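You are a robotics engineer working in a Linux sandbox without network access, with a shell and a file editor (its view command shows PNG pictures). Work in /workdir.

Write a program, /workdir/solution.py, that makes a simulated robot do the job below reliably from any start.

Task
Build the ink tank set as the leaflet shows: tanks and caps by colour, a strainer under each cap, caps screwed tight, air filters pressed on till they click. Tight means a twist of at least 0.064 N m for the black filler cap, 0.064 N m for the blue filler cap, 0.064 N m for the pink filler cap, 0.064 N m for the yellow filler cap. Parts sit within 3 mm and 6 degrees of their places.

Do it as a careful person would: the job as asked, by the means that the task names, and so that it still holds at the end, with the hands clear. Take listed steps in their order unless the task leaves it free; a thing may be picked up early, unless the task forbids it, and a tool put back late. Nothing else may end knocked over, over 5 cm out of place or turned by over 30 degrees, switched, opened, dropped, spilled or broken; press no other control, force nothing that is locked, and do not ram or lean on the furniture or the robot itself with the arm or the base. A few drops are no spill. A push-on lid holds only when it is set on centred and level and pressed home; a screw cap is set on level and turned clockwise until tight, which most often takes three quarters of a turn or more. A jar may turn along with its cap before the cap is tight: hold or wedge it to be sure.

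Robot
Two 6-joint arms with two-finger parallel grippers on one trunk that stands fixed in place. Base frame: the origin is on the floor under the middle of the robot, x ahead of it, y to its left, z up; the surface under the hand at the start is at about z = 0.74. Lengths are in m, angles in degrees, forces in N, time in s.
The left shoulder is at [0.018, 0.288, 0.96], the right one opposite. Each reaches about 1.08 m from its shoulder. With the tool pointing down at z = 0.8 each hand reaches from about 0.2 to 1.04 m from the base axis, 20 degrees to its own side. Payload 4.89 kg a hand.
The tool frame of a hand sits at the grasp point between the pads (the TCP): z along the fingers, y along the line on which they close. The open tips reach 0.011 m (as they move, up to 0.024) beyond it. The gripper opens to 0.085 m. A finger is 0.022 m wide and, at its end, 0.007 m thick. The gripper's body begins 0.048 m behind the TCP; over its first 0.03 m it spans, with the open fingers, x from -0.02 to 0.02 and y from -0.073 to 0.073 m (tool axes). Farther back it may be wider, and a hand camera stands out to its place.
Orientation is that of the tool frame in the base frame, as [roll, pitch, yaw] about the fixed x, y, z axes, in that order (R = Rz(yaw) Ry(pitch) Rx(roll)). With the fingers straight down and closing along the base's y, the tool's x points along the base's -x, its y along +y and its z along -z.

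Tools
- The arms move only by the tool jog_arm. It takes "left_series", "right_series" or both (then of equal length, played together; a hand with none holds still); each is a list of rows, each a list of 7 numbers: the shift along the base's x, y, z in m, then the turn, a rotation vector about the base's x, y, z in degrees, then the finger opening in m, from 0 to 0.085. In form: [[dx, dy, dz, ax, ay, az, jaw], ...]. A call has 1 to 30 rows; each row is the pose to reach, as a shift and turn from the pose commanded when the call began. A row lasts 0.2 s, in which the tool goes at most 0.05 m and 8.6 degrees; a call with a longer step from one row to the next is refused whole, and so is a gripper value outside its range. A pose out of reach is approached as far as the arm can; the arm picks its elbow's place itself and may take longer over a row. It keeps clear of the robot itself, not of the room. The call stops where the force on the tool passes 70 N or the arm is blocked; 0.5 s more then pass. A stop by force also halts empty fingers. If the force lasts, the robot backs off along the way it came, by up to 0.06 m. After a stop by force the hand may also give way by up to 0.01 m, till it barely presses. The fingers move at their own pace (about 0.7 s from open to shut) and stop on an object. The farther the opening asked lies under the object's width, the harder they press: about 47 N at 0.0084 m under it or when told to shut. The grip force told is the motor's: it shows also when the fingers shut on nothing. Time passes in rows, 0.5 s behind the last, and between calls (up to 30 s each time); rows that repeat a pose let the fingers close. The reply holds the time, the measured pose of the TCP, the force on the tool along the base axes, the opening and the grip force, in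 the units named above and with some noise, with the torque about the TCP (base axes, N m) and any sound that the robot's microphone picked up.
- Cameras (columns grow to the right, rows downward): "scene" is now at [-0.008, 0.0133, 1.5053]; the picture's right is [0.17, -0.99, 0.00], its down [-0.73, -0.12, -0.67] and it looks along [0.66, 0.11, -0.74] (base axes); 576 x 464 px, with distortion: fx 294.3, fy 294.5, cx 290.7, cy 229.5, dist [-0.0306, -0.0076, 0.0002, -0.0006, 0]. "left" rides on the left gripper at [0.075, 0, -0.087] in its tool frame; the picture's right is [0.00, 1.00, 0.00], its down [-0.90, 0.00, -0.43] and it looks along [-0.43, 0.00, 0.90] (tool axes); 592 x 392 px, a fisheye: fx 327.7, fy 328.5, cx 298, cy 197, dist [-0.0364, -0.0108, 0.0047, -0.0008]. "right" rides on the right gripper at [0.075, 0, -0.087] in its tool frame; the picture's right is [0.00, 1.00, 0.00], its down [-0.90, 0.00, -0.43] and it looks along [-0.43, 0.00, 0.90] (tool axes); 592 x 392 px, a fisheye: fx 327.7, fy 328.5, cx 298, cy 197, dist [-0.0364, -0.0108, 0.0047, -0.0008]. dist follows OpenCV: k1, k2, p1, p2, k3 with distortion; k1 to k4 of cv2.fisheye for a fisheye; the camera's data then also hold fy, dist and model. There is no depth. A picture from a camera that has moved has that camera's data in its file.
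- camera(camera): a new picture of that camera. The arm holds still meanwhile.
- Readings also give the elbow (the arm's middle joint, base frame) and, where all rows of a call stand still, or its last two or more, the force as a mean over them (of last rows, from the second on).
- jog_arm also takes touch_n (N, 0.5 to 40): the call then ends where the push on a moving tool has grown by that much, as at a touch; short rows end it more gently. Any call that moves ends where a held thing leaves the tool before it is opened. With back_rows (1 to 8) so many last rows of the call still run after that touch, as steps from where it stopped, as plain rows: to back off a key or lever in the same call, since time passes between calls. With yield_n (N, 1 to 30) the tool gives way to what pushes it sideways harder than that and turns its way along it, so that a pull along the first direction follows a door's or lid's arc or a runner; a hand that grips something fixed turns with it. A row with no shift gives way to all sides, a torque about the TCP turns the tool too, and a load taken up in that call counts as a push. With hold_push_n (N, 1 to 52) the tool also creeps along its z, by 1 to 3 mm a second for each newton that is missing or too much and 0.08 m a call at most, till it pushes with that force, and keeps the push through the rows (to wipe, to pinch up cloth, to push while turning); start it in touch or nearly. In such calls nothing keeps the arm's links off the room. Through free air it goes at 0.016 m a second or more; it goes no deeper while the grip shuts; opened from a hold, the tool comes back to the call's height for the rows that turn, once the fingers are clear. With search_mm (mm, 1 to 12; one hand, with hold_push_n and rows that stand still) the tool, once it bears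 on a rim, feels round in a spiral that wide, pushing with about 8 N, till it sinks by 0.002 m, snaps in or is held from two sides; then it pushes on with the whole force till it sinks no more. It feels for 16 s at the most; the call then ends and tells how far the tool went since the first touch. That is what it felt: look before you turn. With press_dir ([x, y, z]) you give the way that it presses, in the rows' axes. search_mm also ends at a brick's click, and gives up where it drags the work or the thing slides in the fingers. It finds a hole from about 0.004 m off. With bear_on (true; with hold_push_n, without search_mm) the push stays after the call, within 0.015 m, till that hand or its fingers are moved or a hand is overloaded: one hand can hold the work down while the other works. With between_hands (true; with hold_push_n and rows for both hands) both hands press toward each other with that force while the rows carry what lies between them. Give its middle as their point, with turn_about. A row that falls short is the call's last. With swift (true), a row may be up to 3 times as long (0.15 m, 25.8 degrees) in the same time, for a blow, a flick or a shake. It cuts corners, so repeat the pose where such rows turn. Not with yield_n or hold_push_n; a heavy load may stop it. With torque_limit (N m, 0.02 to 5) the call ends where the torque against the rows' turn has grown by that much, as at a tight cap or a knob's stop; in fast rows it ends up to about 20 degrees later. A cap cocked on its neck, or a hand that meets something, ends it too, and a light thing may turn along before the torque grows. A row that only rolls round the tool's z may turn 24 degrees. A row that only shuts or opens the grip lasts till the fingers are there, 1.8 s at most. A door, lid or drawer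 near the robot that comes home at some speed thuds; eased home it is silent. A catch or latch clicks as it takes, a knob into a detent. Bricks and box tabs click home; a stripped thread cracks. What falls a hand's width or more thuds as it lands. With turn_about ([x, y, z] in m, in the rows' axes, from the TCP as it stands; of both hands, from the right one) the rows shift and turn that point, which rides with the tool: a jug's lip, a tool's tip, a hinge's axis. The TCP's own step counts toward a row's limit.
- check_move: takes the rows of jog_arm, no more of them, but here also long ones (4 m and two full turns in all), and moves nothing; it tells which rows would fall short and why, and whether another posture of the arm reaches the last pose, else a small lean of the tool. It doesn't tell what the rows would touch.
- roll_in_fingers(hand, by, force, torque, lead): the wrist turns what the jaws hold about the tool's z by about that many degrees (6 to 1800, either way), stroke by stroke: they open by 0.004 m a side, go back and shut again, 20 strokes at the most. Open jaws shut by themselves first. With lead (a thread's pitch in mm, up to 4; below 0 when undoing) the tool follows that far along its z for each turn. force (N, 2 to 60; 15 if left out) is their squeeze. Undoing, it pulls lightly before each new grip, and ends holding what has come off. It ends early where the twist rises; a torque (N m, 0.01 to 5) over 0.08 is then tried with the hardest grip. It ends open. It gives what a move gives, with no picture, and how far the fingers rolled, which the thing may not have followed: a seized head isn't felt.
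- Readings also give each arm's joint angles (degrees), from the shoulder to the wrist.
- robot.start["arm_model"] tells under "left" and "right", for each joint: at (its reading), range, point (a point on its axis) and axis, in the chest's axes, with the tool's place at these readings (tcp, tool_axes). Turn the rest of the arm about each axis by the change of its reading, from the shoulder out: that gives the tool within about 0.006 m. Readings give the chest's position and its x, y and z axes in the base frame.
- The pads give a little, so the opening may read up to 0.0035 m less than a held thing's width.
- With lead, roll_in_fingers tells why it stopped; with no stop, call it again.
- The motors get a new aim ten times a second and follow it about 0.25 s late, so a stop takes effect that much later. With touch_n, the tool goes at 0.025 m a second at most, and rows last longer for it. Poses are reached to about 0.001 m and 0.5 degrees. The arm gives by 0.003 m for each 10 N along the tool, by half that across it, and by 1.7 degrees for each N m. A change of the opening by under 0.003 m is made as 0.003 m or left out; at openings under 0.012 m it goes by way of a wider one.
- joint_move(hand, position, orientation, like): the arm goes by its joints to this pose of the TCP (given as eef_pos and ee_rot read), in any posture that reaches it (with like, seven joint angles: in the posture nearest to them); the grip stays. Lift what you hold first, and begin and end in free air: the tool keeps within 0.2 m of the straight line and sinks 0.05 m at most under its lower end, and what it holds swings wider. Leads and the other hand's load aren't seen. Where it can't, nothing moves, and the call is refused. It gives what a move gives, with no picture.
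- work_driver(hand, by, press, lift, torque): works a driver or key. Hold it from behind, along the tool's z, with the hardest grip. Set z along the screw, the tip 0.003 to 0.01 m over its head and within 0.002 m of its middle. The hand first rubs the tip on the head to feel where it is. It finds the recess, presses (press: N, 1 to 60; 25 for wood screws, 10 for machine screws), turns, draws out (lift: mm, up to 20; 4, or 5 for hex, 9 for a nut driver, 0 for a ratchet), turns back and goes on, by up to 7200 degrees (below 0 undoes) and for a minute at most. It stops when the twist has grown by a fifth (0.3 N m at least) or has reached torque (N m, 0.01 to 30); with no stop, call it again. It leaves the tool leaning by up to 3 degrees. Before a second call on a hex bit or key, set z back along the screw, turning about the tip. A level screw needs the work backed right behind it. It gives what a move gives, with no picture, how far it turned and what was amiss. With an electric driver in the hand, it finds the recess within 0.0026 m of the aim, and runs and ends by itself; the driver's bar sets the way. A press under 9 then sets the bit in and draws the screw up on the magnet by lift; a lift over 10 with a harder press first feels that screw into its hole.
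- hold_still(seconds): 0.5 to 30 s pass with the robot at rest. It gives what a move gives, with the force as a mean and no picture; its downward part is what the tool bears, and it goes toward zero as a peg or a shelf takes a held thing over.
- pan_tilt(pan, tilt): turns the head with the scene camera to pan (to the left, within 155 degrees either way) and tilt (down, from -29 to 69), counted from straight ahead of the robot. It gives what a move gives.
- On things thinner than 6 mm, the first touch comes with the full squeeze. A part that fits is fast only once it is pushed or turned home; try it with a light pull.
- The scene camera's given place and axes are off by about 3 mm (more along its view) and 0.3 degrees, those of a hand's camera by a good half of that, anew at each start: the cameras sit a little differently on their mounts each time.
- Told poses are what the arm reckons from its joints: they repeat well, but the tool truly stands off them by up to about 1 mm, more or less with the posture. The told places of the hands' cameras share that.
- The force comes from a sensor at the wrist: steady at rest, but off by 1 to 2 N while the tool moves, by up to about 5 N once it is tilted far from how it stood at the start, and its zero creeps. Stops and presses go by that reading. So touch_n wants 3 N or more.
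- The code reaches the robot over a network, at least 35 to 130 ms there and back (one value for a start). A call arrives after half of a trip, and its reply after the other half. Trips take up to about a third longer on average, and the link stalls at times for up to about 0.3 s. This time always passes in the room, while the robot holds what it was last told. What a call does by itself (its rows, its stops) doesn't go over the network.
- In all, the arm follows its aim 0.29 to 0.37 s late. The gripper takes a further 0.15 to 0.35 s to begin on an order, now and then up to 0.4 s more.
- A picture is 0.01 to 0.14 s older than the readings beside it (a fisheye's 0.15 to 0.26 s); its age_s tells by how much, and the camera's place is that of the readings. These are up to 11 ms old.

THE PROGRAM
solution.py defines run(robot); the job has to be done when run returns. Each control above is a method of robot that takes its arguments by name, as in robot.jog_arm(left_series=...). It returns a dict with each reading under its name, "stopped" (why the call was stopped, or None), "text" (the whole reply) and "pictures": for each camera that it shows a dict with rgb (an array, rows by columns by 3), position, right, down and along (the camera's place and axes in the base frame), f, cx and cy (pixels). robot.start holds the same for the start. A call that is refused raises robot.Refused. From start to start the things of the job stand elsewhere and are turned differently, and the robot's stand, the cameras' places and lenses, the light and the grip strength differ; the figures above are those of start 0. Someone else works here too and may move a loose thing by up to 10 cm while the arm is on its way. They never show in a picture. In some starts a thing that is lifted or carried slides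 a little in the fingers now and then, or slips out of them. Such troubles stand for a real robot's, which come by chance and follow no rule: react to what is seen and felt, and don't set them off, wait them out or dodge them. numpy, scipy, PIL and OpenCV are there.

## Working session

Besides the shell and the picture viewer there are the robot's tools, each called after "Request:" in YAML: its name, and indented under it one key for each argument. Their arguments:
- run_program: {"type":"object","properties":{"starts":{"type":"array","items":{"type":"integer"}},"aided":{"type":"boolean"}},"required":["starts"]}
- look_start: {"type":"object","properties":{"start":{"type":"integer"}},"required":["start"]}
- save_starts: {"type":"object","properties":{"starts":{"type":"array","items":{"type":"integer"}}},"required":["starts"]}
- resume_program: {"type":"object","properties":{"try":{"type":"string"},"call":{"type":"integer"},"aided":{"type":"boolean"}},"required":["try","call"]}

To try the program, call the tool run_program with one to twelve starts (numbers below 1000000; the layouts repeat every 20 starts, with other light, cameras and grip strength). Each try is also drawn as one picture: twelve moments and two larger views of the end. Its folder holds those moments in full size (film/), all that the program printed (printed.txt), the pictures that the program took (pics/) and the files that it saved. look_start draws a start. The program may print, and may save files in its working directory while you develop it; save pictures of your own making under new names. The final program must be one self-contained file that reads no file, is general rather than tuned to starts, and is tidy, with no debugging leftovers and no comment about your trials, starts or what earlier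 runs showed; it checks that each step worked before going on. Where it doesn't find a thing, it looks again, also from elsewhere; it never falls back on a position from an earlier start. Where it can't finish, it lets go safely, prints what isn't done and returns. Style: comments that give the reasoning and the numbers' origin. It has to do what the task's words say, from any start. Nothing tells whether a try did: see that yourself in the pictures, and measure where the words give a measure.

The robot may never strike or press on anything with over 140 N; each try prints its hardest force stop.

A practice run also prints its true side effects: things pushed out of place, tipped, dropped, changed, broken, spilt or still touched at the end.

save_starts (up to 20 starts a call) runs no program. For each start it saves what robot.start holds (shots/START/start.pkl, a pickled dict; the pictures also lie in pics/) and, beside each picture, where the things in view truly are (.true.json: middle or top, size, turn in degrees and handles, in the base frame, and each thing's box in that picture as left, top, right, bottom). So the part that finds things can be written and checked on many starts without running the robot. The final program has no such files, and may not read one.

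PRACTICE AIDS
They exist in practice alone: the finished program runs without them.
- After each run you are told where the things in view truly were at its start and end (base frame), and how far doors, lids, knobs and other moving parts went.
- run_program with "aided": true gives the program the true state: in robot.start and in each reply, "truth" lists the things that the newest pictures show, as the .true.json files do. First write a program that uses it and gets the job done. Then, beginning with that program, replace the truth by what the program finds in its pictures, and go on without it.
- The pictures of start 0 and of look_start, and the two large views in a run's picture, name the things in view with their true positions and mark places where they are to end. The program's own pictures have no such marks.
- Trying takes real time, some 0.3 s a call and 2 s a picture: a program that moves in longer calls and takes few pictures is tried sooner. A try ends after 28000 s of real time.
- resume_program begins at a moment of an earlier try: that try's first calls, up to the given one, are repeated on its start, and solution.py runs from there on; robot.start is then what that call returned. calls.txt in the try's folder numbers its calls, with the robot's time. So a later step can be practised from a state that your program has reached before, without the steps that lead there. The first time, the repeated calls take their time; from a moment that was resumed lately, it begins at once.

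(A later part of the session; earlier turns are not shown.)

```bash
cd /workdir && wc -l src/*.py && cat src/10_geometry.py src/20_shapes.py
```

```text
   73 src/10_geometry.py
  195 src/20_shapes.py
  128 src/30_parts.py
  227 src/40_views.py
  123 src/50_search.py
  120 src/55_bench.py
  126 src/60_hand.py
  992 total
import functools
import itertools
from collections import namedtuple

import cv2
import numpy as np
from scipy import ndimage
from scipy.spatial import Delaunay
from scipy.spatial.transform import Rotation

MM = 0.001
TABLE = 0.74          # height of the table top, from the task's description
UP = np.array([0.0, 0.0, 1.0])


# ---------------------------------------------------------------- poses (4 x 4 matrices)

def shift(x=0.0, y=0.0, z=0.0):
    pose = np.eye(4)
    pose[:3, 3] = x, y, z
    return pose


def turn(x=0.0, y=0.0, z=0.0):
    """The turn by a rotation vector in degrees."""
    pose = np.eye(4)
    pose[:3, :3] = cv2.Rodrigues(np.radians([float(x), float(y), float(z)]))[0]
    return pose


def inv(pose):
    out = np.eye(4)
    out[:3, :3] = pose[:3, :3].T
    out[:3, 3] = -pose[:3, :3].T @ pose[:3, 3]
    return out


def carry(pose, points):
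    return np.asarray(points, float) @ pose[:3, :3].T + pose[:3, 3]


def nudged(pose, step):
    """The pose after a shift (mm) and a turn (degrees) along its own axes."""
    return pose @ shift(*(np.asarray(step[:3]) * MM)) @ turn(*step[3:6])


def standing(xy, yaw=0.0, z=TABLE):
    return shift(xy[0], xy[1], z) @ turn(z=yaw)


def yaw_of(pose):
    return np.degrees(np.arctan2(pose[1, 0], pose[0, 0]))


def lean_of(pose):
    return np.degrees(np.arccos(np.clip(pose[2, 2], -1, 1)))


def turn_between(a, b):
    """The rotation vector (degrees, base axes) that takes pose a to pose b."""
    return Rotation.from_matrix(b[:3, :3] @ a[:3, :3].T).as_rotvec(degrees=True)


def wrap(angle):
    return (angle + 180.0) % 360.0 - 180.0


def norm(v):
    return np.linalg.norm(v, axis=-1)


def unit(v):
    return v / np.maximum(norm(v), 1e-12)[..., None]


# ---------------------------------------------------------------- shapes
# A part is a list of boxes, cylinders and flat marks, given in mm in the part's own frame.
# Each can tell where a ray enters it and which outline it shows to an eye. An outline is a
# set of points, each with its tangent and a direction that points out of the shape.

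def line_points(a, b, outward):
    count = int(np.clip(norm(b - a) / (1.6 * MM), 3, 60))
    along = (np.arange(count)[:, None] + 0.5) / count
    return a + (b - a) * along, np.tile(unit(b - a), (count, 1)), np.tile(outward, (count, 1))


def circle_points(centre, radius):
    angle = np.linspace(0, 2 * np.pi, int(np.clip(radius / MM * 5, 20, 56)), endpoint=False)
    radial = np.stack([np.cos(angle), np.sin(angle), 0 * angle], 1)
    return centre + radius * radial, np.cross(UP, radial), radial


def joined(pieces):
    return [np.concatenate([p[k] for p in pieces] + [np.zeros((0, 3))]) for k in range(3)]


def slab_span(origin, rays, low, high):
    rays = np.where(np.abs(rays) < 1e-12, 1e-12, rays)
    a, b = (low - origin) / rays, (high - origin) / rays
    return np.minimum(a, b), np.maximum(a, b)


def outside(excess):
    """The distance to a solid (below 0 inside it), from how far a point passes each of its bounds."""
    return norm(np.maximum(excess, 0)) + np.minimum(excess.max(-1), 0)


class Box:
    flat = False

    def __init__(self, x, y, z, colour):
        self.ends = np.sort(np.array([x, y, z], float), 1).T * MM
        self.colour = self.edge = colour
        self.corners = np.array(list(itertools.product(*self.ends.T)))

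    def gap(self, points):
        return outside(np.abs(points - self.ends.mean(0)) - (self.ends[1] - self.ends[0]) / 2)

    def entry(self, eye, rays):
        near, far = slab_span(eye, rays, *self.ends)
        near, far = near.max(-1), far.min(-1)
        return np.where((near < far) & (near > 0), near, np.inf)

    def outline(self, eye):
        seen = [eye < self.ends[0], eye > self.ends[1]]
        pieces = []
        for (i, j), p, q in itertools.product(((0, 1), (0, 2), (1, 2)), (0, 1), (0, 1)):
            if seen[p][i] != seen[q][j]:        # between a face that is seen and one that isn't
                ends, outward = self.ends.copy(), np.zeros(3)
                ends[:, i], ends[:, j] = self.ends[p, i], self.ends[q, j]
                outward[i], outward[j] = 2 * p - 1, 2 * q - 1
                pieces.append(line_points(*ends, outward))
        return joined(pieces)


class Cylinder:
    flat = False

    def __init__(self, radius, z, colour, at=(0, 0)):
        self.radius, self.z, self.at = radius * MM, np.array(z) * MM, np.array([*at, 0]) * MM
        self.colour = self.edge = colour
        self.corners = np.concatenate([circle_points(self.at + z * UP, self.radius)[0][::3]
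                                       for z in self.z])

    def gap(self, points):
        return outside(np.stack([norm((points - self.at)[:, :2]) - self.radius,
                                 np.abs(points[:, 2] - self.z.mean()) - np.ptp(self.z) / 2], 1))

    def entry(self, eye, rays):
        start = (eye - self.at)[:2]
        a = np.maximum((rays[..., :2] ** 2).sum(-1), 1e-12)
        b = rays[..., :2] @ start
        square = b * b - a * (start @ start - self.radius ** 2)
        root = np.sqrt(np.maximum(square, 0))
        near, far = slab_span(eye[2], rays[..., 2], *self.z)
        near, far = np.maximum(near, (-b - root) / a), np.minimum(far, (-b + root) / a)
        return np.where((square > 0) & (near < far) & (near > 0), near, np.inf)

    def outline(self, eye):
        pieces = []
        for z, side in zip(self.z, (-1, 1)):
            points, tangents, radial = circle_points(self.at + z * UP, self.radius)
            wall_seen = ((eye - points) * radial).sum(1) > 0
            keep = wall_seen != ((eye[2] - z) * side > 0)
            pieces.append((points[keep], tangents[keep], radial[keep] + side * UP))
        away = (eye - self.at)[:2]
        if norm(away) > self.radius * 1.05:
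            for side in (-1, 1):
                angle = np.arctan2(away[1], away[0]) + side * np.arccos(self.radius / norm(away))
                radial = np.array([np.cos(angle), np.sin(angle), 0])
                foot = self.at + self.radius * radial
                pieces.append(line_points(foot + self.z[0] * UP, foot + self.z[1] * UP, radial))
        return joined(pieces)


class Mark:
    """A flat disc (size: its radius) or rectangle on a face: a label, a dot or a hole's mouth.
    `edge` names the colour by which its outline is found, which lies round it for a hole."""

    flat, corners = True, np.zeros((0, 3))

    def __init__(self, size, at, colour, edge=None, hole=False, facing=(0, 0, 0)):
        self.frame = shift(*np.array(at) * MM) @ turn(*facing)
        self.size, self.colour, self.edge = np.array(size) * MM, colour, edge
        if np.isscalar(size):
            points, tangents, outward = circle_points(np.zeros(3), self.size)
        else:
            x, y = np.diag([*self.size / 2, 0])[:2]
            points, tangents, outward = joined([line_points(u - v, u + v, unit(u))
                                                for u, v in ((x, y), (-x, y), (y, x), (-y, x))])
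        axes = self.frame[:3, :3].T
        self.rim = carry(self.frame, points), tangents @ axes, outward @ axes * (-1 if hole else 1)

    def entry(self, eye, rays):
        eye, rays = carry(inv(self.frame), eye), rays @ self.frame[:3, :3]
        distance = -eye[2] / np.minimum(rays[..., 2], -1e-9)
        spot = eye[:2] + rays[..., :2] * distance[..., None]
        inside = (np.abs(spot) < self.size / 2).all(-1) if self.size.ndim else norm(spot) < self.size
        return np.where(inside & (distance > 0), distance - 0.01 * MM, np.inf)

    def outline(self, eye):
        return self.rim if carry(inv(self.frame), eye)[2] > 0 else joined([])

    def gap(self, points):
        return np.full(len(points), np.inf)


class Shifted:
    """A piece of a fitted part, as a piece of the whole set."""

    def __init__(self, piece, offset):
        self.piece, self.offset = piece, offset
        self.colour, self.edge, self.flat = piece.colour, piece.edge, piece.flat
        self.corners = piece.corners + offset

    def gap(self, points):
        return self.piece.gap(points - self.offset)

    def entry(self, eye, rays):
        return self.piece.entry(eye - self.offset, rays)

    def outline(self, eye):
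        points, tangents, outward = self.piece.outline(eye - self.offset)
        return points + self.offset, tangents, outward


def first_hit(shape, eye, rays):
    """For each ray the distance to the shape (inf for a miss) and which piece it meets (-1)."""
    distances = np.stack([s.entry(eye, rays) for s in shape])
    nearest = distances.min(0)
    return nearest, np.where(np.isfinite(nearest), distances.argmin(0), -1)


def tip_reach(opening):
    """How far the finger tips stand beyond the TCP: 11 mm when open, 24 mm when shut, and in
    between on the arc of the fingers' 57 mm links."""
    return min(24.0, np.sqrt(57.0 ** 2 - (opening / MM / 2 - 5.0) ** 2) - 32.0) * MM


def gripper_shape(opening):
    """Body, pads and links in the tool frame, 1.5 mm or more oversized."""
    half, tip = opening / MM / 2, tip_reach(opening) / MM
    inner = max(half - 12, min(half, 15))
    shape = [Box((-24, 24), (-75, 75), (-80, -44), "hand")]
    for side in (-1, 1):
        shape += [Box((-12.5, 12.5), (side * (half - 0.5), side * (half + 12)),
                      (tip - 40, tip + 1.5), "hand"),
                  Box((-16, 16), (side * (half + 3), side * (half + 26)), (-46, tip - 32), "hand"),
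                  Box((-19, 19), (side * inner, side * min(half + 42, 75)), (-46, tip - 42), "hand")]
    return shape


def surface_points(boxes, spacing):
    clouds = []
    for box in boxes:
        axes = [np.linspace(low, high, int((high - low) / spacing) + 2) for low, high in box.ends.T]
        grid = np.stack(np.meshgrid(*axes), -1).reshape(-1, 3)
        clouds.append(grid[box.gap(grid) > -0.01 * MM])
    return np.concatenate(clouds)


@functools.lru_cache
def hand_points(opening):
    """Points all over the gripper, its camera and its flange, to test for room."""
    behind = [Box((20, 100), (-25, 25), (-125, -72), "hand"),
              Box((-40, 40), (-40, 40), (-190, -80), "hand")]
    return np.concatenate([surface_points(gripper_shape(opening), 7 * MM),
                           surface_points(behind, 14 * MM)])
```

```bash
cd /workdir && cat src/30_parts.py src/60_hand.py
```

```text
# ---------------------------------------------------------------- the parts
# Sizes are in mm, measured in close pictures. Each frame has its origin under the part's middle,
# z up, and -y toward the front of the finished set (the holder's label ledge).

INKS = ("black", "blue", "pink", "yellow")      # the leaflet's order, K C M Y
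BAYS = (-78, -26, 26, 78)                       # x of the bays' middles
BAY_FLOOR, RIM = 8, 28                          # heights in the holder
SHOULDER, NECK_TOP, PIN_TOP = 70, 92, 83        # heights on a tank
NECK_Y, PIN_Y = -11, 18
PLATE_THICK = 5
COLLAR, STRAINER_TOP = 17, 25                   # a strainer hangs by its collar
CAP_TOP, FILTER_TOP = 24.6, 20
PLATE_TOP = BAY_FLOOR + SHOULDER + PLATE_THICK

# How each kind is handled, in mm.
#   grip, bite: the height on the part that the pads hold, and how far the tips go past it
#   widths:     what the jaws may meet on a round part
#   squeeze:    how far under the width the jaws are told to go (4 gives 18 N, 6.5 gives 27 N)
#   seat:       y and z of its place in the holder
#   rest:       how far above that place the fingers leave it, to be screwed or pressed home
#   entry:      how far above `rest` it lands if it misses its hole
#   play:       the step between tries at that hole, a little less than the hole's free width
Way = namedtuple("Way", "grip bite widths squeeze seat rest entry play")
WAYS = {
    "tank": Way(60, 11, (), 6, (0, BAY_FLOOR), 0, RIM - BAY_FLOOR, 1.8),
    "plate": Way(2.5, 5.5, (), 6, (0, BAY_FLOOR + SHOULDER), 3, NECK_TOP - SHOULDER - 3, 1.4),
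    "strainer": Way(21.5, 3, (20.2, 12.8), 4, (NECK_Y, BAY_FLOOR + NECK_TOP - COLLAR), 0, COLLAR, 1.6),
    "cap": Way(17, 6, (28.8,), 6.5, (NECK_Y, 86), 6, 16.2, 1.3),
    "filter": Way(13.5, 6, (17.2, 13.7), 7, (PIN_Y, 84), 1.3, 5.7, 1.1),
}


class Part:
    """A thing on the table. `colour` is the one to look for first, `anchor` the middle of that
    colour, and `rests` the ways in which it can lie (the usual one first). `pose` is where it is,
    if that is known, and `seat` its place in the holder's frame once it is fitted."""

    def __init__(self, kind, name, shape, colour, anchor, rests, is_round=False):
        self.kind, self.name, self.shape, self.colour = kind, name, shape, colour
        self.anchor, self.rests, self.is_round = np.array(anchor) * MM, rests, is_round
        self.corners = np.concatenate([piece.corners for piece in shape])
        self.radius = norm(self.corners).max()
        self.way = WAYS.get(kind)
        self.pose = self.seat = None

    @property
    def upright(self):
        return lean_of(self.pose) < 20

    def gap(self, points):
        local = carry(inv(self.pose), points)
        distance = norm(local).min() - self.radius
        return distance if distance > 0.08 else min(piece.gap(local).min() for piece in self.shape)


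def lying(height, *rotation):
    return shift(z=height * MM) @ turn(*rotation)


def make_holder():
    shape = [Box((-104.5, 104.5), (-34.4, 34.4), (0, RIM), "black"),
             Box((-104.5, 104.5), (-52.4, -34), (0, 6), "black")]
    shape += [Mark((32.5, 15.7), (x, -43.5, 6), ink, "label") for x, ink in zip(BAYS, INKS)]
    return Part("holder", "holder", shape, "black", (0, 0, 20), [np.eye(4)])


def make_tank(ink):
    shape = [Box((-17.9, 17.9), (-27.9, 27.9), (3, SHOULDER), "white"),
             Box((-15, 15), (-25, 25), (0, 3), None),
             Cylinder(11, (SHOULDER, NECK_TOP), ink, at=(0, NECK_Y)),
             Cylinder(4.8, (SHOULDER, 76), None, at=(0, PIN_Y)),
             Cylinder(2.3, (76, PIN_TOP), None, at=(0, PIN_Y)),
             Mark(7.8, (0, NECK_Y, NECK_TOP), None, None if ink == "black" else ink, hole=True),
             Mark((30, 45), (0, -27.9, 45.5), None, facing=(90, 0, 0)),
             Mark((35.8, 10), (0, 27.9, 61), ink, facing=(-90, 0, 0))]
    shape += [Mark((10, 53.8), (side * 17.9, 1, 61), ink, facing=(0, side * 90, 0))
              for side in (-1, 1)]
    rests = [np.eye(4), lying(18, 0, 90, 0), lying(18, 0, -90, 0),
             lying(28, 90, 0, 0), lying(28, -90, 0, 0)]
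    return Part("tank", ink + " tank", shape, ink, (0, NECK_Y, 84), rests)


def make_plate():
    shape = [Box((-102, 102), (-27.5, 27.5), (0, PLATE_THICK), "grey")]
    for x, (y, radius) in itertools.product(BAYS, ((NECK_Y, 12), (PIN_Y, 5.8))):
        shape.append(Mark(radius, (x, y, PLATE_THICK), "hole", "grey", hole=True))
    return Part("plate", "cover plate", shape, "grey", (0, 0, 2.5), [lying(12), np.eye(4)])


def make_strainer():
    shape = [Cylinder(10.2, (COLLAR, STRAINER_TOP), "green"), Cylinder(6.4, (0, COLLAR), "mesh"),
             Mark(6.5, (0, 0, STRAINER_TOP), None, "green", hole=True)]
    rests = [np.eye(4), lying(STRAINER_TOP, 180, 0, 0), lying(6.3, 0, 78, 0)]
    return Part("strainer", "strainer", shape, "green", (0, 0, 22), rests, True)


def make_cap(ink):
    shape = [Cylinder(14.6, (0, CAP_TOP), ink), Mark(12, (0, 0, 0), None, facing=(180, 0, 0))]
    rests = [np.eye(4), lying(CAP_TOP, 180, 0, 0), lying(14.5, 0, 90, 0)]
    return Part("cap", ink + " cap", shape, ink, (0, 0, 13), rests, True)


def make_filter():
    shape = [Cylinder(8.6, (9, 19.1), "orange"), Cylinder(6.85, (0, 9), "orange"),
             Mark(2.55, (0, 0, 20.9), None, "white"), Mark(4, (0, 0, 0), None, facing=(180, 0, 0))]
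    rests = [np.eye(4), lying(FILTER_TOP, 180, 0, 0), lying(8.6, 0, 90, 0)]
    return Part("filter", "air filter", shape, "orange", (0, 0, 11), rests, True)


def make_rack():
    shape = [Box((-100, 100), (-18, 18), (0, 17), "brown")]
    shape += [Mark(8, (x, 0, 17), None) for x in BAYS]
    return Part("rack", "strainer rack", shape, "brown", (0, 0, 12), [np.eye(4)])


def make_stand():
    """The two rails on which the plate lies at first, and the low battens between them."""
    shape = [Box((x - 6, x + 6), (-40, 40), (0, 12), "brown") for x in (-64, 64)]
    shape += [Box((-64, 64), (y - 5, y + 5), (0, 4), "brown") for y in (-29, 29)]
    return Part("stand", "plate stand", shape, "brown", (0, 0, 4), [np.eye(4)])


def make_leaflet():
    """An A3 sheet on a card that leans back by 30 degrees."""
    shape = [Box((-210, 210), (0, 4), (0, 307), "paper")]
    return Part("leaflet", "leaflet", shape, "white", (0, 0, 150), [turn(x=-30)])


# ---------------------------------------------------------------- moving a hand

DOWN = np.diag([-1.0, 1.0, -1.0, 1.0])     # the tool pointing down, its camera toward the robot
OPEN = 0.085


def tool_at(point, yaw=0.0, pitch=0.0):
    """A tool pose; `pitch` swings the fingers forward, away from the camera's side."""
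    return shift(*point) @ turn(z=yaw) @ turn(y=-pitch) @ DOWN


def tool_yaw(tool):
    return np.degrees(np.arctan2(-tool[0, 1], tool[1, 1]))


def raised(pose, height):
    return shift(z=height) @ pose


def at_height(pose, z):
    return raised(pose, z - pose[2, 3])


class Hand:
    """One arm with its gripper and camera. The arm's sizes are those of robot.start["arm_model"]:
    links of 0.425 and 0.392 m, a wrist 0.133 m to the side, 0.1 m out and 0.242 m to the TCP."""

    def __init__(self, robot, name, readings):
        self.robot, self.name, self.readings = robot, name, readings
        self.side = 1 if name == "left" else -1
        self.base = np.array([0.06, 0.42 * self.side, 0.96])
        self.jaw = OPEN
        self.mount = np.eye(4)
        self.calibrated = False
        self.aim = self.pose

    def reading(self, key):
        return self.readings[f"{self.name}_{key}"]

    @property
    def pose(self):
        pose = shift(*self.reading("eef_pos"))
        pose[:3, :3] = Rotation.from_euler("xyz", self.reading("ee_rot"), degrees=True).as_matrix()
        return pose

    @property
    def width(self):
        return self.reading("gripper_width")

    @property
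    def force(self):
        return np.array(self.reading("contact_force"))

    def call(self, tool, **arguments):
        reply = getattr(self.robot, tool)(**arguments)
        self.readings.update(reply)
        return reply

    def heading(self, tool):
        """The direction in which the arm points when the tool has this pose."""
        x, y, _ = carry(tool, [0, 0, -0.242]) - self.base
        return np.degrees(np.arctan2(y, x) + self.side * np.arcsin(min(0.133 / np.hypot(x, y), 1)))

    def roll(self, tool):
        """The last joint's angle, which has to stay within 175 degrees."""
        return wrap(tool_yaw(tool) - self.heading(tool))

    def reaches(self, tool):
        heading = np.radians(self.heading(tool))
        normal = np.array([-np.sin(heading), np.cos(heading), 0])
        wrist = carry(tool, [0, 0, -0.242]) - 0.1 * unit(np.cross(tool[:3, 2], normal)) - self.base
        stretch = norm(wrist - normal * (wrist @ normal))
        return 0.2 < stretch < 0.803 and abs(self.roll(tool)) < 171     # the elbow stays bent

    def path(self, start, goal, pace=0.045, turn_pace=8.0):
        """The poses of the rows from start to goal, turning the way that the last joint allows."""
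        yaws = tool_yaw(start), tool_yaw(goal)
        swing = self.roll(goal) - self.roll(start) + wrap(self.heading(goal) - self.heading(start))
        tilts = [turn_between(DOWN, turn(z=-yaw) @ pose) for yaw, pose in zip(yaws, (start, goal))]
        way = goal[:3, 3] - start[:3, 3]
        count = int(max(norm(way) / pace, np.hypot(swing, norm(tilts[1] - tilts[0])) / turn_pace)) + 1
        return [shift(*start[:3, 3] + way * s) @ turn(z=yaws[0] + swing * s)
                @ turn(*tilts[0] + (tilts[1] - tilts[0]) * s) @ DOWN
                for s in np.arange(1, count + 1) / count]

    def follow(self, poses, **options):
        """Play poses as rows, in calls short enough to turn less than half a turn each."""
        for first in range(0, len(poses), 21):
            chunk = poses[first:first + 21]
            rows = [[*map(float, pose[:3, 3] - self.aim[:3, 3]),
                     *map(float, turn_between(self.aim, pose)), float(self.jaw)] for pose in chunk]
            reply = self.call("jog_arm", **{self.name + "_series": rows}, **options)
            if not reply["stopped"]:
                self.reckon(chunk[-1])
            elif "row's line" in reply["stopped"]:
                self.reckon(min(chunk, key=lambda pose: norm(pose[:3, 3] - self.pose[:3, 3])))
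                break
            else:
                self.aim = self.pose
                break
        return reply

    def reckon(self, expected):
        """Rows count from the commanded pose, which isn't told. The joints move in steps of about
        1 mm or 0.5 degrees, so a smaller miss says little about it; a larger one is believed."""
        give = np.where(np.abs(self.force) > 3, self.force, 0) * [0.15 * MM, 0.15 * MM, 0.3 * MM]
        miss = self.pose[:3, 3] - give - expected[:3, 3]
        twist = turn_between(expected, self.pose)
        self.aim = turn(*twist * np.where(np.abs(twist) > 0.8, 1, 0.2)) @ expected
        self.aim[:3, 3] = expected[:3, 3] + miss * np.where(np.abs(miss) > 1.2 * MM, 1, 0.2)

    def move(self, *goals, pace=0.045, rest=0, **options):
        poses = [self.aim]
        for goal in goals:
            poses += self.path(poses[-1], goal, pace)
        return self.follow(poses[1:] + poses[-1:] * rest, **options)

    def set_jaw(self, opening):
        self.jaw = float(np.clip(opening, 0, OPEN))
        return self.follow([self.aim] * 3)

    def look(self):
        picture = self.robot.camera(camera=self.name)["pictures"][self.name]
        return View(picture, self.mount, self.pose, self.width)
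```

```bash
cd /workdir && cat src/40_views.py
```

```text
# ---------------------------------------------------------------- pictures

WOOD = np.array([195.0, 155.0, 100.0], np.float32)    # every picture is scaled to this table colour


def table_colour(rgb):
    """The table fills much of every picture, so it serves as the white balance card."""
    r, g, b = (rgb[::4, ::4].reshape(-1, 3) + 1).T
    tan = (r > 70) & (np.abs(g / r - 0.79) < 0.1) & (np.abs(b / r - 0.52) < 0.16)
    return np.median(np.stack([r, g, b], 1)[tan], 0) if tan.mean() > 0.03 else WOOD


def colour_shares(rgb):
    """How well (0 to 1) each pixel has each colour. The limits lie between the table's ratios
    (green / red 0.79, blue / red 0.51) and the parts', as they show in light and shade."""
    def rising(value, low, high):
        return np.clip((value - low) / (high - low), 0, 1)

    r, g, b = np.moveaxis(rgb + 4, -1, 0)
    top = np.maximum(np.maximum(r, g), b)
    neutral = rising(np.minimum(np.minimum(r, g), b) / top, 0.60, 0.70)
    lit = rising(top, 45, 65)
    shares = {
        "yellow": rising(b / g, 0.56, 0.44) * rising(g / r, 0.66, 0.73) * rising(g / r, 1.12, 1.02)
        * rising(top, 90, 120),
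        "orange": rising(g / r, 0.73, 0.67) * rising(b / g, 0.9, 0.78) * rising(top, 80, 110),
        "pink": rising(g / r, 0.68, 0.56) * rising(b / g, 0.9, 1.1) * lit,
        "blue": rising(b / r, 1.25, 1.6) * rising(b / g, 0.9, 1.05) * lit,
        "green": rising(g / r, 1.0, 1.15) * rising(b / g, 0.92, 0.82) * rising(top, 25, 40),
        "white": neutral * rising(top, 125, 160),
        "grey": rising(b / r, 0.78, 0.88) * rising(b / r, 1.4, 1.25) * rising(g / r, 0.8, 0.88)
        * rising(top, 88, 104) * rising(top, 215, 185),
        "black": np.maximum(neutral * rising(top, 120, 100), rising(top, 72, 55)),
        "table": rising(np.abs(g / r - 0.79), 0.1, 0.06) * rising(np.abs(b / r - 0.5), 0.17, 0.12)
        * rising(top, 70, 90),
    }
    shares["brown"] = rising(g / r, 0.74, 0.70) * rising(b / g, 0.9, 0.78) * lit
    return shares


class View:
    """One picture with its camera. `mount` is the correction of the told camera pose, and
    `tool` and `opening` say where the fingers that hide part of the picture were."""

    def __init__(self, picture, mount=None, tool=None, opening=0.085):
        self.rgb = picture["rgb"].astype(np.float32)
        self.told = np.eye(4)
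        axes = np.stack([picture["right"], picture["down"], picture["along"]], 1)
        self.told[:3, :3] = Rotation.from_matrix(axes).as_matrix()
        self.told[:3, 3] = picture["position"]
        self.pose = self.told if mount is None else self.told @ mount
        self.focal = np.array([picture["f"], picture.get("fy", picture["f"])])
        self.centre = np.array([picture["cx"], picture["cy"]])
        self.dist = np.array(picture["dist"], float)
        self.fisheye = picture["model"] == "fisheye"
        self.tool, self.opening = tool, opening
        self.rgb *= WOOD / table_colour(self.rgb)
        self.colours = colour_shares(cv2.GaussianBlur(self.rgb, (0, 0), 0.7))

    @property
    def eye(self):
        return self.pose[:3, 3]

    def pixels(self, points, camera=None):
        x, y, z = np.moveaxis(carry(inv(self.pose if camera is None else camera), points), -1, 0)
        k = self.dist
        if self.fisheye:
            r = np.maximum(np.hypot(x, y), 1e-9)
            angle = np.minimum(np.arctan2(r, z), 1.4)
            a2 = angle * angle
            scale = angle * (1 + a2 * (k[0] + a2 * (k[1] + a2 * (k[2] + a2 * k[3])))) / r
            u, v = x * scale, y * scale
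        else:
            a, b = (np.clip(c / np.maximum(z, 1e-6), -1.4, 1.4) for c in (x, y))
            r2 = a * a + b * b
            scale = 1 + r2 * (k[0] + r2 * (k[1] + r2 * k[4]))
            u = a * scale + 2 * k[2] * a * b + k[3] * (r2 + 2 * a * a)
            v = b * scale + 2 * k[3] * a * b + k[2] * (r2 + 2 * b * b)
        return np.stack([u, v], -1) * self.focal + self.centre

    def rays(self, pixels):
        matrix = np.eye(3)
        matrix[[0, 1], [0, 1]], matrix[:2, 2] = self.focal, self.centre
        undo = cv2.fisheye.undistortPoints if self.fisheye else cv2.undistortPoints
        flat = undo(np.array(pixels, float).reshape(-1, 1, 2), matrix, self.dist)[:, 0]
        return unit(np.c_[flat, np.ones(len(flat))] @ self.pose[:3, :3].T)

    def on_level(self, pixels, z):
        rays = self.rays(pixels)
        return self.eye + rays * ((z - self.eye[2]) / np.minimum(rays[:, 2:], -1e-3))

    def sample(self, image, pixels):
        grid = np.asarray(pixels, np.float32)
        grid = grid[None] if grid.ndim == 2 else grid
        out = cv2.remap(image, grid, None, cv2.INTER_LINEAR, borderMode=cv2.BORDER_REPLICATE)
        return out[0] if np.ndim(pixels) == 2 else out

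    def shows(self, points, others=()):
        """Which points are in the picture and not behind the fingers or the (shape, pose)s."""
        pixels = self.pixels(points)
        size = np.array(self.rgb.shape[1::-1])
        seen = ((pixels > 4) & (pixels < size - 5)).all(-1)
        if self.fisheye:
            seen &= norm(pixels - self.centre) < 0.98 * self.focal[0]   # its corners are black
        if self.tool is not None:
            others = [*others, (gripper_shape(self.opening), self.tool)]
        for shape, pose in others:
            eye = carry(inv(pose), self.eye)
            sight = carry(inv(pose), points) - eye
            seen &= first_hit(shape, eye, unit(sight))[0] > norm(sight) - 0.3 * MM
        return seen


# The mix of red, green and blue in which each colour stands out above all that lies round it.
STANDS_OUT = {
    "black": (-0.45, -0.45, -0.1), "white": (-0.15, 0.15, 1.0), "label": (0.33, 0.34, 0.33),
    "grey": (-0.8, 0.0, 1.0), "yellow": (0.3, 0.6, -1.0), "pink": (0.7, -1.0, 0.3),
    "blue": (-1.0, 0.2, 0.8), "green": (-1.0, 1.0, 0.0), "orange": (1.0, -0.7, -0.5),
    "mesh": (-0.8, 0.0, 1.0), "paper": (-0.15, 0.15, 1.0), "brown": (0.6, -1.0, -0.2),
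}


def expected_edges(view, shape, pose, others=()):
    """The outline points of a part that should show in the view: in the part's frame, in
    pixels, their outward normals in the picture, and their colour mixes."""
    eye = carry(inv(pose), view.eye)
    drawn = [k for k, piece in enumerate(shape) if piece.edge in STANDS_OUT]
    outlines = [shape[k].outline(eye) for k in drawn]
    owner = np.repeat(drawn, [len(outline[0]) for outline in outlines])
    points, tangents, outward = joined(outlines)
    across = unit(np.cross(tangents, points - eye))
    across *= np.sign((across * outward).sum(1))[:, None]
    colours = np.array([piece.colour for piece in shape] + [""])
    flat = np.array([piece.flat for piece in shape])[owner]
    keep = view.shows(carry(pose, points), others)
    # A mark has to be in sight on both sides of its rim. A solid has to be the first thing met
    # just inside its outline, with nothing nearer or of its own colour just outside.
    for side in (-1, 1):
        sight = points + side * MM * np.where(flat[:, None], 0.8 * outward, 0.6 * across) - eye
        distance, met = first_hit(shape, eye, unit(sight))
        solid = met == owner if side < 0 else (
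            (colours[met] != colours[owner]) & (distance > norm(sight) - 2 * MM))
        keep &= np.where(flat, distance > norm(sight) - 0.3 * MM, solid)
    mixes = np.array([STANDS_OUT.get(piece.edge, (0, 0, 0)) for piece in shape])[owner[keep]]
    points, tangents, across = points[keep], tangents[keep], across[keep]
    pixels = view.pixels(carry(pose, points))
    along = view.pixels(carry(pose, points + 0.1 * MM * tangents)) - pixels
    normals = unit(along[:, ::-1] * [1, -1])
    out = view.pixels(carry(pose, points + 0.1 * MM * across)) - pixels
    return points, pixels, normals * np.sign((normals * out).sum(1))[:, None], mixes


def find_edges(view, pixels, normals, mixes, reach):
    """Along each normal, within `reach` pixels: where the colour falls off most steeply, and
    by how much (grey levels over two pixels)."""
    if not len(pixels):
        return np.zeros(0), np.zeros(0)
    steps = np.arange(-2 * reach - 3, 2 * reach + 4) / 2
    line = pixels[:, None] + steps[:, None] * normals[:, None]
    beside = normals[:, None, ::-1] * [1, -1]
    rgb = sum(view.sample(view.rgb, line + k * beside) for k in (-1, 0, 1)) / 3
    profile = np.einsum("nsc,nc->ns", rgb, mixes)
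    fall, steps = profile[:, :-4] - profile[:, 4:], steps[2:-2]
    middle = fall[:, 1:-1]
    peaks = np.where((middle >= fall[:, :-2]) & (middle >= fall[:, 2:]), middle, 0)
    best = (peaks * (1 - 0.4 * (steps[1:-1] / reach) ** 2)).argmax(1)      # the nearer the better
    rows = np.arange(len(best))
    a, b, c = (fall[rows, best + k] for k in range(3))
    fraction = np.clip((a - c) / np.minimum(2 * (a - 2 * b + c), -1e-6), -0.5, 0.5)
    return steps[best + 1] + fraction / 2, peaks[rows, best]


EDGE_CONTRAST = 10     # grey levels; wood grain and picture noise stay below this
EDGE_NOISE = 1.5       # pixels; counted generously, since neighbouring points err together


class Fit:
    """A part's pose fitted to its outline in one or more views.

    `freedom` is how far it may be from the first guess, along and about its own axes (mm and
    degrees). With `mount_freedom` the camera's mounting is fitted along with it. `score` is the
    share of the outline that was found within a pixel of its place."""

    def __init__(self, views, shape, pose, freedom, reaches=(8, 5, 3, 2, 2), others=(),
                 mount_freedom=(0,) * 6):
        spread = np.array([*freedom, *mount_freedom], float)
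        free = np.flatnonzero(spread)
        state = np.zeros(12)
        cameras = [view.pose for view in views]

        def misses(state, matches):
            moved = nudged(pose, state[:6])
            return np.concatenate([
                ((view.pixels(carry(moved, points), nudged(camera, state[6:])) - found)
                 * normals).sum(1)
                for view, camera, (points, found, normals) in zip(views, cameras, matches)])

        self.score, self.count = 0.0, 0
        for reach in reaches:
            matches, strengths = [], []
            for view in views:
                points, pixels, normals, mixes = expected_edges(
                    view, shape, nudged(pose, state[:6]), others)
                offsets, strength = find_edges(view, pixels, normals, mixes, reach)
                matches.append((points, pixels + offsets[:, None] * normals, normals))
                strengths.append(strength)
            trust = np.clip(np.concatenate(strengths) / EDGE_CONTRAST - 1, 0, 1)
            if trust.sum() < 8:
                self.score = 0.0
                break
            miss = misses(state, matches)
            slope = np.stack([(misses(state + 0.01 * np.eye(12)[k], matches) - miss) / 0.01
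                              for k in free], 1) * spread[free]
            for width in (reach, reach / 2, reach / 4, reach / 4):      # ever stricter on strays
                weight = trust / (1 + (miss / width) ** 2) ** 2 / EDGE_NOISE ** 2
                step = -np.linalg.solve(slope.T @ (slope * weight[:, None]) + np.eye(len(free)),
                                        slope.T @ (miss * weight) + state[free] / spread[free])
                state[free] += step * spread[free]
                miss = miss + slope @ step
            for view, camera in zip(views, cameras):
                view.pose = nudged(camera, state[6:])
            self.count = len(miss)
            self.score = float(np.mean((trust > 0) & (np.abs(miss) < 1.0)))
        self.pose, self.step = nudged(pose, state[:6]), state[:6]
        self.mount = nudged(np.eye(4), state[6:])
```

```bash
cd /workdir && cat src/50_search.py src/55_bench.py
```

```text
# ---------------------------------------------------------------- finding a part in a picture

WORKPLACE = np.array([[0.25, -0.65], [1.25, 0.95]])       # x, y bounds of the table, with room


def free_pixels(view, others, level):
    """The share of each pixel that sees down to that level, past the fingers and known things."""
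    height, width = view.rgb.shape[:2]
    pixels = np.stack(np.meshgrid(np.arange(0.5, width, 2), np.arange(0.5, height, 2)), -1)
    spots = view.on_level(pixels.reshape(-1, 2), level)
    free = view.shows(spots, others) & in_workplace(spots, 0.2)
    return cv2.resize(free.reshape(pixels.shape[:2]).astype(np.float32), (width, height))


def in_workplace(spots, margin=0.0):
    return ((spots[:, :2] > WORKPLACE[0] - margin) & (spots[:, :2] < WORKPLACE[1] + margin)).all(1)


class Matcher:
    """Compares a part, painted in its colours, with the picture round one pixel."""

    SIZE, SLACK = 26, 9      # the painted patch's radius and how far it is slid, in cells

    def __init__(self, view, part, pixel, free, floor):
        self.view, self.part, self.pixel, self.floor = view, part, pixel, floor
        distance = norm(view.on_level([pixel], floor + part.anchor[2])[0] - view.eye)
        radius = norm(part.corners - part.anchor).max() * view.focal[0] / distance
        self.cell = (1.15 * radius + 4) / self.SIZE
        steps = np.arange(-self.SIZE - self.SLACK, self.SIZE + self.SLACK + 1) * self.cell
        grid = pixel + np.stack(np.meshgrid(steps, steps), -1)
        inner = grid[self.SLACK:-self.SLACK, self.SLACK:-self.SLACK]
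        self.rays = view.rays(inner.reshape(-1, 2)).reshape(*inner.shape[:2], 3)
        self.free = view.sample(free, grid)
        self.names = np.array([piece.colour or "any" for piece in part.shape] + [""])
        self.shares = {}
        for colour in set(self.names) & {"paper", *view.colours}:
            image = view.colours["white" if colour == "paper" else colour]
            image = cv2.blur(image, (max(1, round(self.cell)),) * 2)
            self.shares[colour] = view.sample(image, grid) * self.free

    def placed(self, rest, yaw, pixel):
        pose = standing((0, 0), yaw, self.floor) @ rest
        anchor = carry(pose, self.part.anchor)
        return shift(*(self.view.on_level([pixel], anchor[2])[0] - anchor)) @ pose

    def match(self, rest, yaw):
        """The best overlap (0 to 1) of each colour's painted and seen area, and its pixel."""
        def summed(image, mask):
            return np.maximum(cv2.matchTemplate(image, mask.astype(np.float32), cv2.TM_CCORR), 0)

        pose = self.placed(rest, yaw, self.pixel)
        met = first_hit(self.part.shape, carry(inv(pose), self.view.eye), self.rays @ pose[:3, :3])[1]
        painted = self.names[met]
        halo = ndimage.binary_dilation(met >= 0, iterations=5) & (painted != "any")
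        total = weights = telling = 1e-6
        for colour, share in self.shares.items():
            own = painted == colour
            if own.sum() > 3:
                area = summed(self.free, own)
                overlap = summed(share, own) / (area + summed(share, halo & ~own) + 1)
                total, weights = total + overlap * np.sqrt(area), weights + np.sqrt(area)
                if colour == self.part.colour or colour == "paper":
                    telling = overlap
        in_view = summed(self.free, met >= 0) / max((met >= 0).sum(), 1)
        score = np.sqrt(telling * total / np.maximum(weights, 1)) * np.minimum(in_view / 0.75, 1)
        row, column = np.unravel_index(score.argmax(), score.shape)
        return score[row, column], self.pixel + (np.array([column, row]) - self.SLACK) * self.cell


def colour_patches(view, part, free, floor, near, within):
    """The middles of the patches that have the part's colour and aren't far too small for it."""
    least = {"holder": 2500, "plate": 2000, "rack": 1000, "leaflet": 10000}.get(part.kind, 60)  # mm2
    mask = (view.colours[part.colour] * free > 0.5).astype(np.uint8)
    if least > 100:
        mask = cv2.morphologyEx(mask, cv2.MORPH_OPEN, np.ones((3, 3), np.uint8))
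    _, _, stats, middles = cv2.connectedComponentsWithStats(mask)
    if len(middles) < 2:
        return []
    spots = view.on_level(middles[1:], floor + part.anchor[2])
    areas = stats[1:, cv2.CC_STAT_AREA] * (norm(spots - view.eye) / view.focal[0] / MM) ** 2
    good = (areas > least) & in_workplace(spots)
    if near is not None:
        good &= norm(spots[:, :2] - near[:2]) < within
    return middles[1:][good][np.argsort(-areas[good])][:12]


def search(view, part, others, rests, floor=TABLE, near=None, within=0.2):
    """Where the part may be in the view: a list of (quality, pose). The quality is the overlap
    of the colours times the share of the outline that was found."""
    # A strainer's head may stand over the rack, which must not mask it.
    free = free_pixels(view, others, floor + (COLLAR + 1 if part.kind == "strainer" else 1) * MM)
    found = []
    for pixel in colour_patches(view, part, free, floor, near, within):
        matcher = Matcher(view, part, pixel, free, floor)
        for rest in rests:
            spins = part.is_round and abs(rest[2, 2]) > 0.99
            trials = sorted(((*matcher.match(rest, yaw), yaw)
                             for yaw in ([0] if spins else range(0, 360, 15))), key=lambda t: -t[0])
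            # Much looks alike from both ends: the outline has to decide between them.
            turned = [t for t in trials if abs(wrap(t[2] - trials[0][2])) > 150]
            for overlap, spot, yaw in trials[:1] + turned[:part.kind not in ("tank", "rack")]:
                if overlap < 0.3:
                    continue
                for step in (6, 3, 1.5):
                    closer = Matcher(view, part, spot, free, floor)
                    overlap, spot, yaw = max(
                        ((*closer.match(rest, yaw + k * step), yaw + k * step)
                         for k in ([0] if spins else (-1, 0, 1))), key=lambda t: t[0])
                pose = closer.placed(rest, yaw, spot)
                fit = Fit([view], part.shape, pose, resting_freedom(part, pose), (5, 3, 2, 2), others)
                found.append((float(overlap) * fit.score, fit.pose))
    return found


def resting_freedom(part, pose):
    """A resting part may be off along the table and about the vertical, and hardly otherwise."""
    vertical = np.abs(pose[2, :3]) > 0.8
    freedom = np.r_[np.where(vertical, 0.3, 6.0), np.where(vertical, 6.0, 0.3)]
    if part.is_round:
        freedom[5] = 0
    return freedom


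# ---------------------------------------------------------------- what is known of the table

class Bench:
    """All the things on the table, with their poses as far as they are known."""

    def __init__(self):
        self.leaflet, self.rack, self.stand = make_leaflet(), make_rack(), make_stand()
        self.holder, self.plate = make_holder(), make_plate()
        self.tanks = [make_tank(ink) for ink in INKS]
        self.caps = [make_cap(ink) for ink in INKS]
        self.strainers = [make_strainer() for _ in INKS]
        self.filters = [make_filter() for _ in INKS]
        # Each group is masked before the next is sought: the leaflet shows parts, necks look like
        # caps, and any tank has black print.
        self.groups = [[self.leaflet], [self.holder], [self.plate],
                       *([tank] for tank in self.tanks[::-1]), [self.rack],
                       *([cap] for cap in self.caps[::-1]), self.strainers, self.filters]
        self.parts = [part for group in self.groups for part in group] + [self.stand]

    def known(self, *but):
        return [part for part in self.parts if part.pose is not None and part not in but]

    def others(self, *but):
        return [(part.shape, part.pose) for part in self.known(*but)]

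    def missing(self):
        return [part for part in self.parts if part.pose is None and part is not self.stand]

    def fitted(self):
        return [part for part in self.parts if part.seat is not None]

    def gap(self, points, *but):
        """The room between the points and the things. The leaflet is known less well, by 15 mm."""
        return min(part.gap(points) - (15 * MM if part is self.leaflet else 0)
                   for part in self.known(*but))

    def whole_set(self):
        """The holder with all that is fitted, as one part."""
        shape = self.holder.shape + [Shifted(piece, part.seat[:3, 3])
                                     for part in self.fitted() for piece in part.shape]
        if self.plate.seat is None:
            return Part("holder", "holder", shape, "black", (0, 0, 20), [np.eye(4)])
        return Part("holder", "holder", shape, "grey", (0, 0, PLATE_TOP), [np.eye(4)])

    def put(self, part, pose):
        """Note a pose; fitted parts go with the holder."""
        if part is self.holder and pose is not None:
            pose = standing(pose[:2, 3], yaw_of(pose))
        part.pose = pose
        if part is self.holder:
            for fitted in self.fitted():
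                fitted.pose = None if pose is None else pose @ fitted.seat

    def confirm(self, part, view):
        """Whether the view shows the part within a few mm of its pose, which is then corrected."""
        shape, own = part.shape, [part]
        if part is self.holder:
            shape, own = self.whole_set().shape, [part, *self.fitted()]
        fit = Fit([view], shape, part.pose, resting_freedom(part, part.pose), others=self.others(*own))
        if fit.count < 20 or fit.score < (0.4 if part is self.holder else 0.55):
            return False
        self.put(part, fit.pose)
        return True

    def locate(self, views, fallen=False, near=None, within=0.2):
        """Seek the missing things in the views; with `fallen`, however they may lie."""
        for group in self.groups:
            wanted = [part for part in group if part.pose is None and part.seat is None]
            if not wanted:
                continue
            part = self.whole_set() if wanted[0] is self.holder else wanted[0]
            rests = part.rests if fallen or part is self.plate else part.rests[:1]
            floors = [TABLE]
            if fallen and part.is_round and self.plate.seat is not None:
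                floors.append(TABLE + PLATE_TOP * MM)
            usable = [view for view in views if view.fisheye or part is self.leaflet]
            others = self.others()
            sightings = [[found for floor in floors
                          for found in search(view, part, others, rests, floor, near, within)]
                         for view in usable]
            for pose in self.believed(part, usable, sightings):
                if wanted and self.has_room(part, pose):
                    self.put(wanted.pop(0), pose)
            if part is self.plate and part.pose is not None and self.stand.pose is None \
                    and part.pose[2, 3] > TABLE + 6 * MM:
                self.stand.pose = standing(part.pose[:2, 3], yaw_of(part.pose))

    def believed(self, part, views, sightings):
        """The sighted poses, those first that the views agree on best. A view that has a pose in
        full sight and doesn't show the part there counts against it."""
        others, ranked = self.others(), []
        for quality, pose in itertools.chain(*sightings):
            votes, weights = [], []
            for view, seen in zip(views, sightings):
                vote = max([q for q, other in seen if alike(part, pose, other)], default=0.0)
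                clear = view.shows(carry(pose, part.corners), others).mean() > 0.9
                votes.append(vote)
                weights.append((vote > 0 or clear) / norm(view.eye - pose[:3, 3]) ** 2)
            support = np.average(votes, weights=weights) if quality > 0 else 0.0
            if quality > 0.25 and support > 0.17:
                ranked.append((support + 0.2 * quality, pose))
        return [pose for _, pose in sorted(ranked, key=lambda r: -r[0])]

    def has_room(self, part, pose):
        """Whether the part could be there: not in another thing, and if raised, on the plate."""
        middle = carry(pose, [part.corners.mean(0)])
        if part.is_round and middle[0, 2] > TABLE + PLATE_TOP * MM \
                and self.plate.gap(middle) > 0.02:
            return False
        return all(other.gap(middle) > 4 * MM for other in self.known(self.rack, self.stand))


def alike(part, a, b):
    """Whether two sightings from different places can be of the same thing lying the same way."""
    reach, axis = 0.012 + 0.06 * part.radius, 2 if part.is_round or part.kind == "leaflet" else 0
    cosine = a[:3, axis] @ b[:3, axis]
    return (norm(a[:3, 3] - b[:3, 3]) < reach and abs(a[2, 3] - b[2, 3]) < 6 * MM
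            and (abs(cosine) if part.kind == "rack" else cosine) > 0.9)
```

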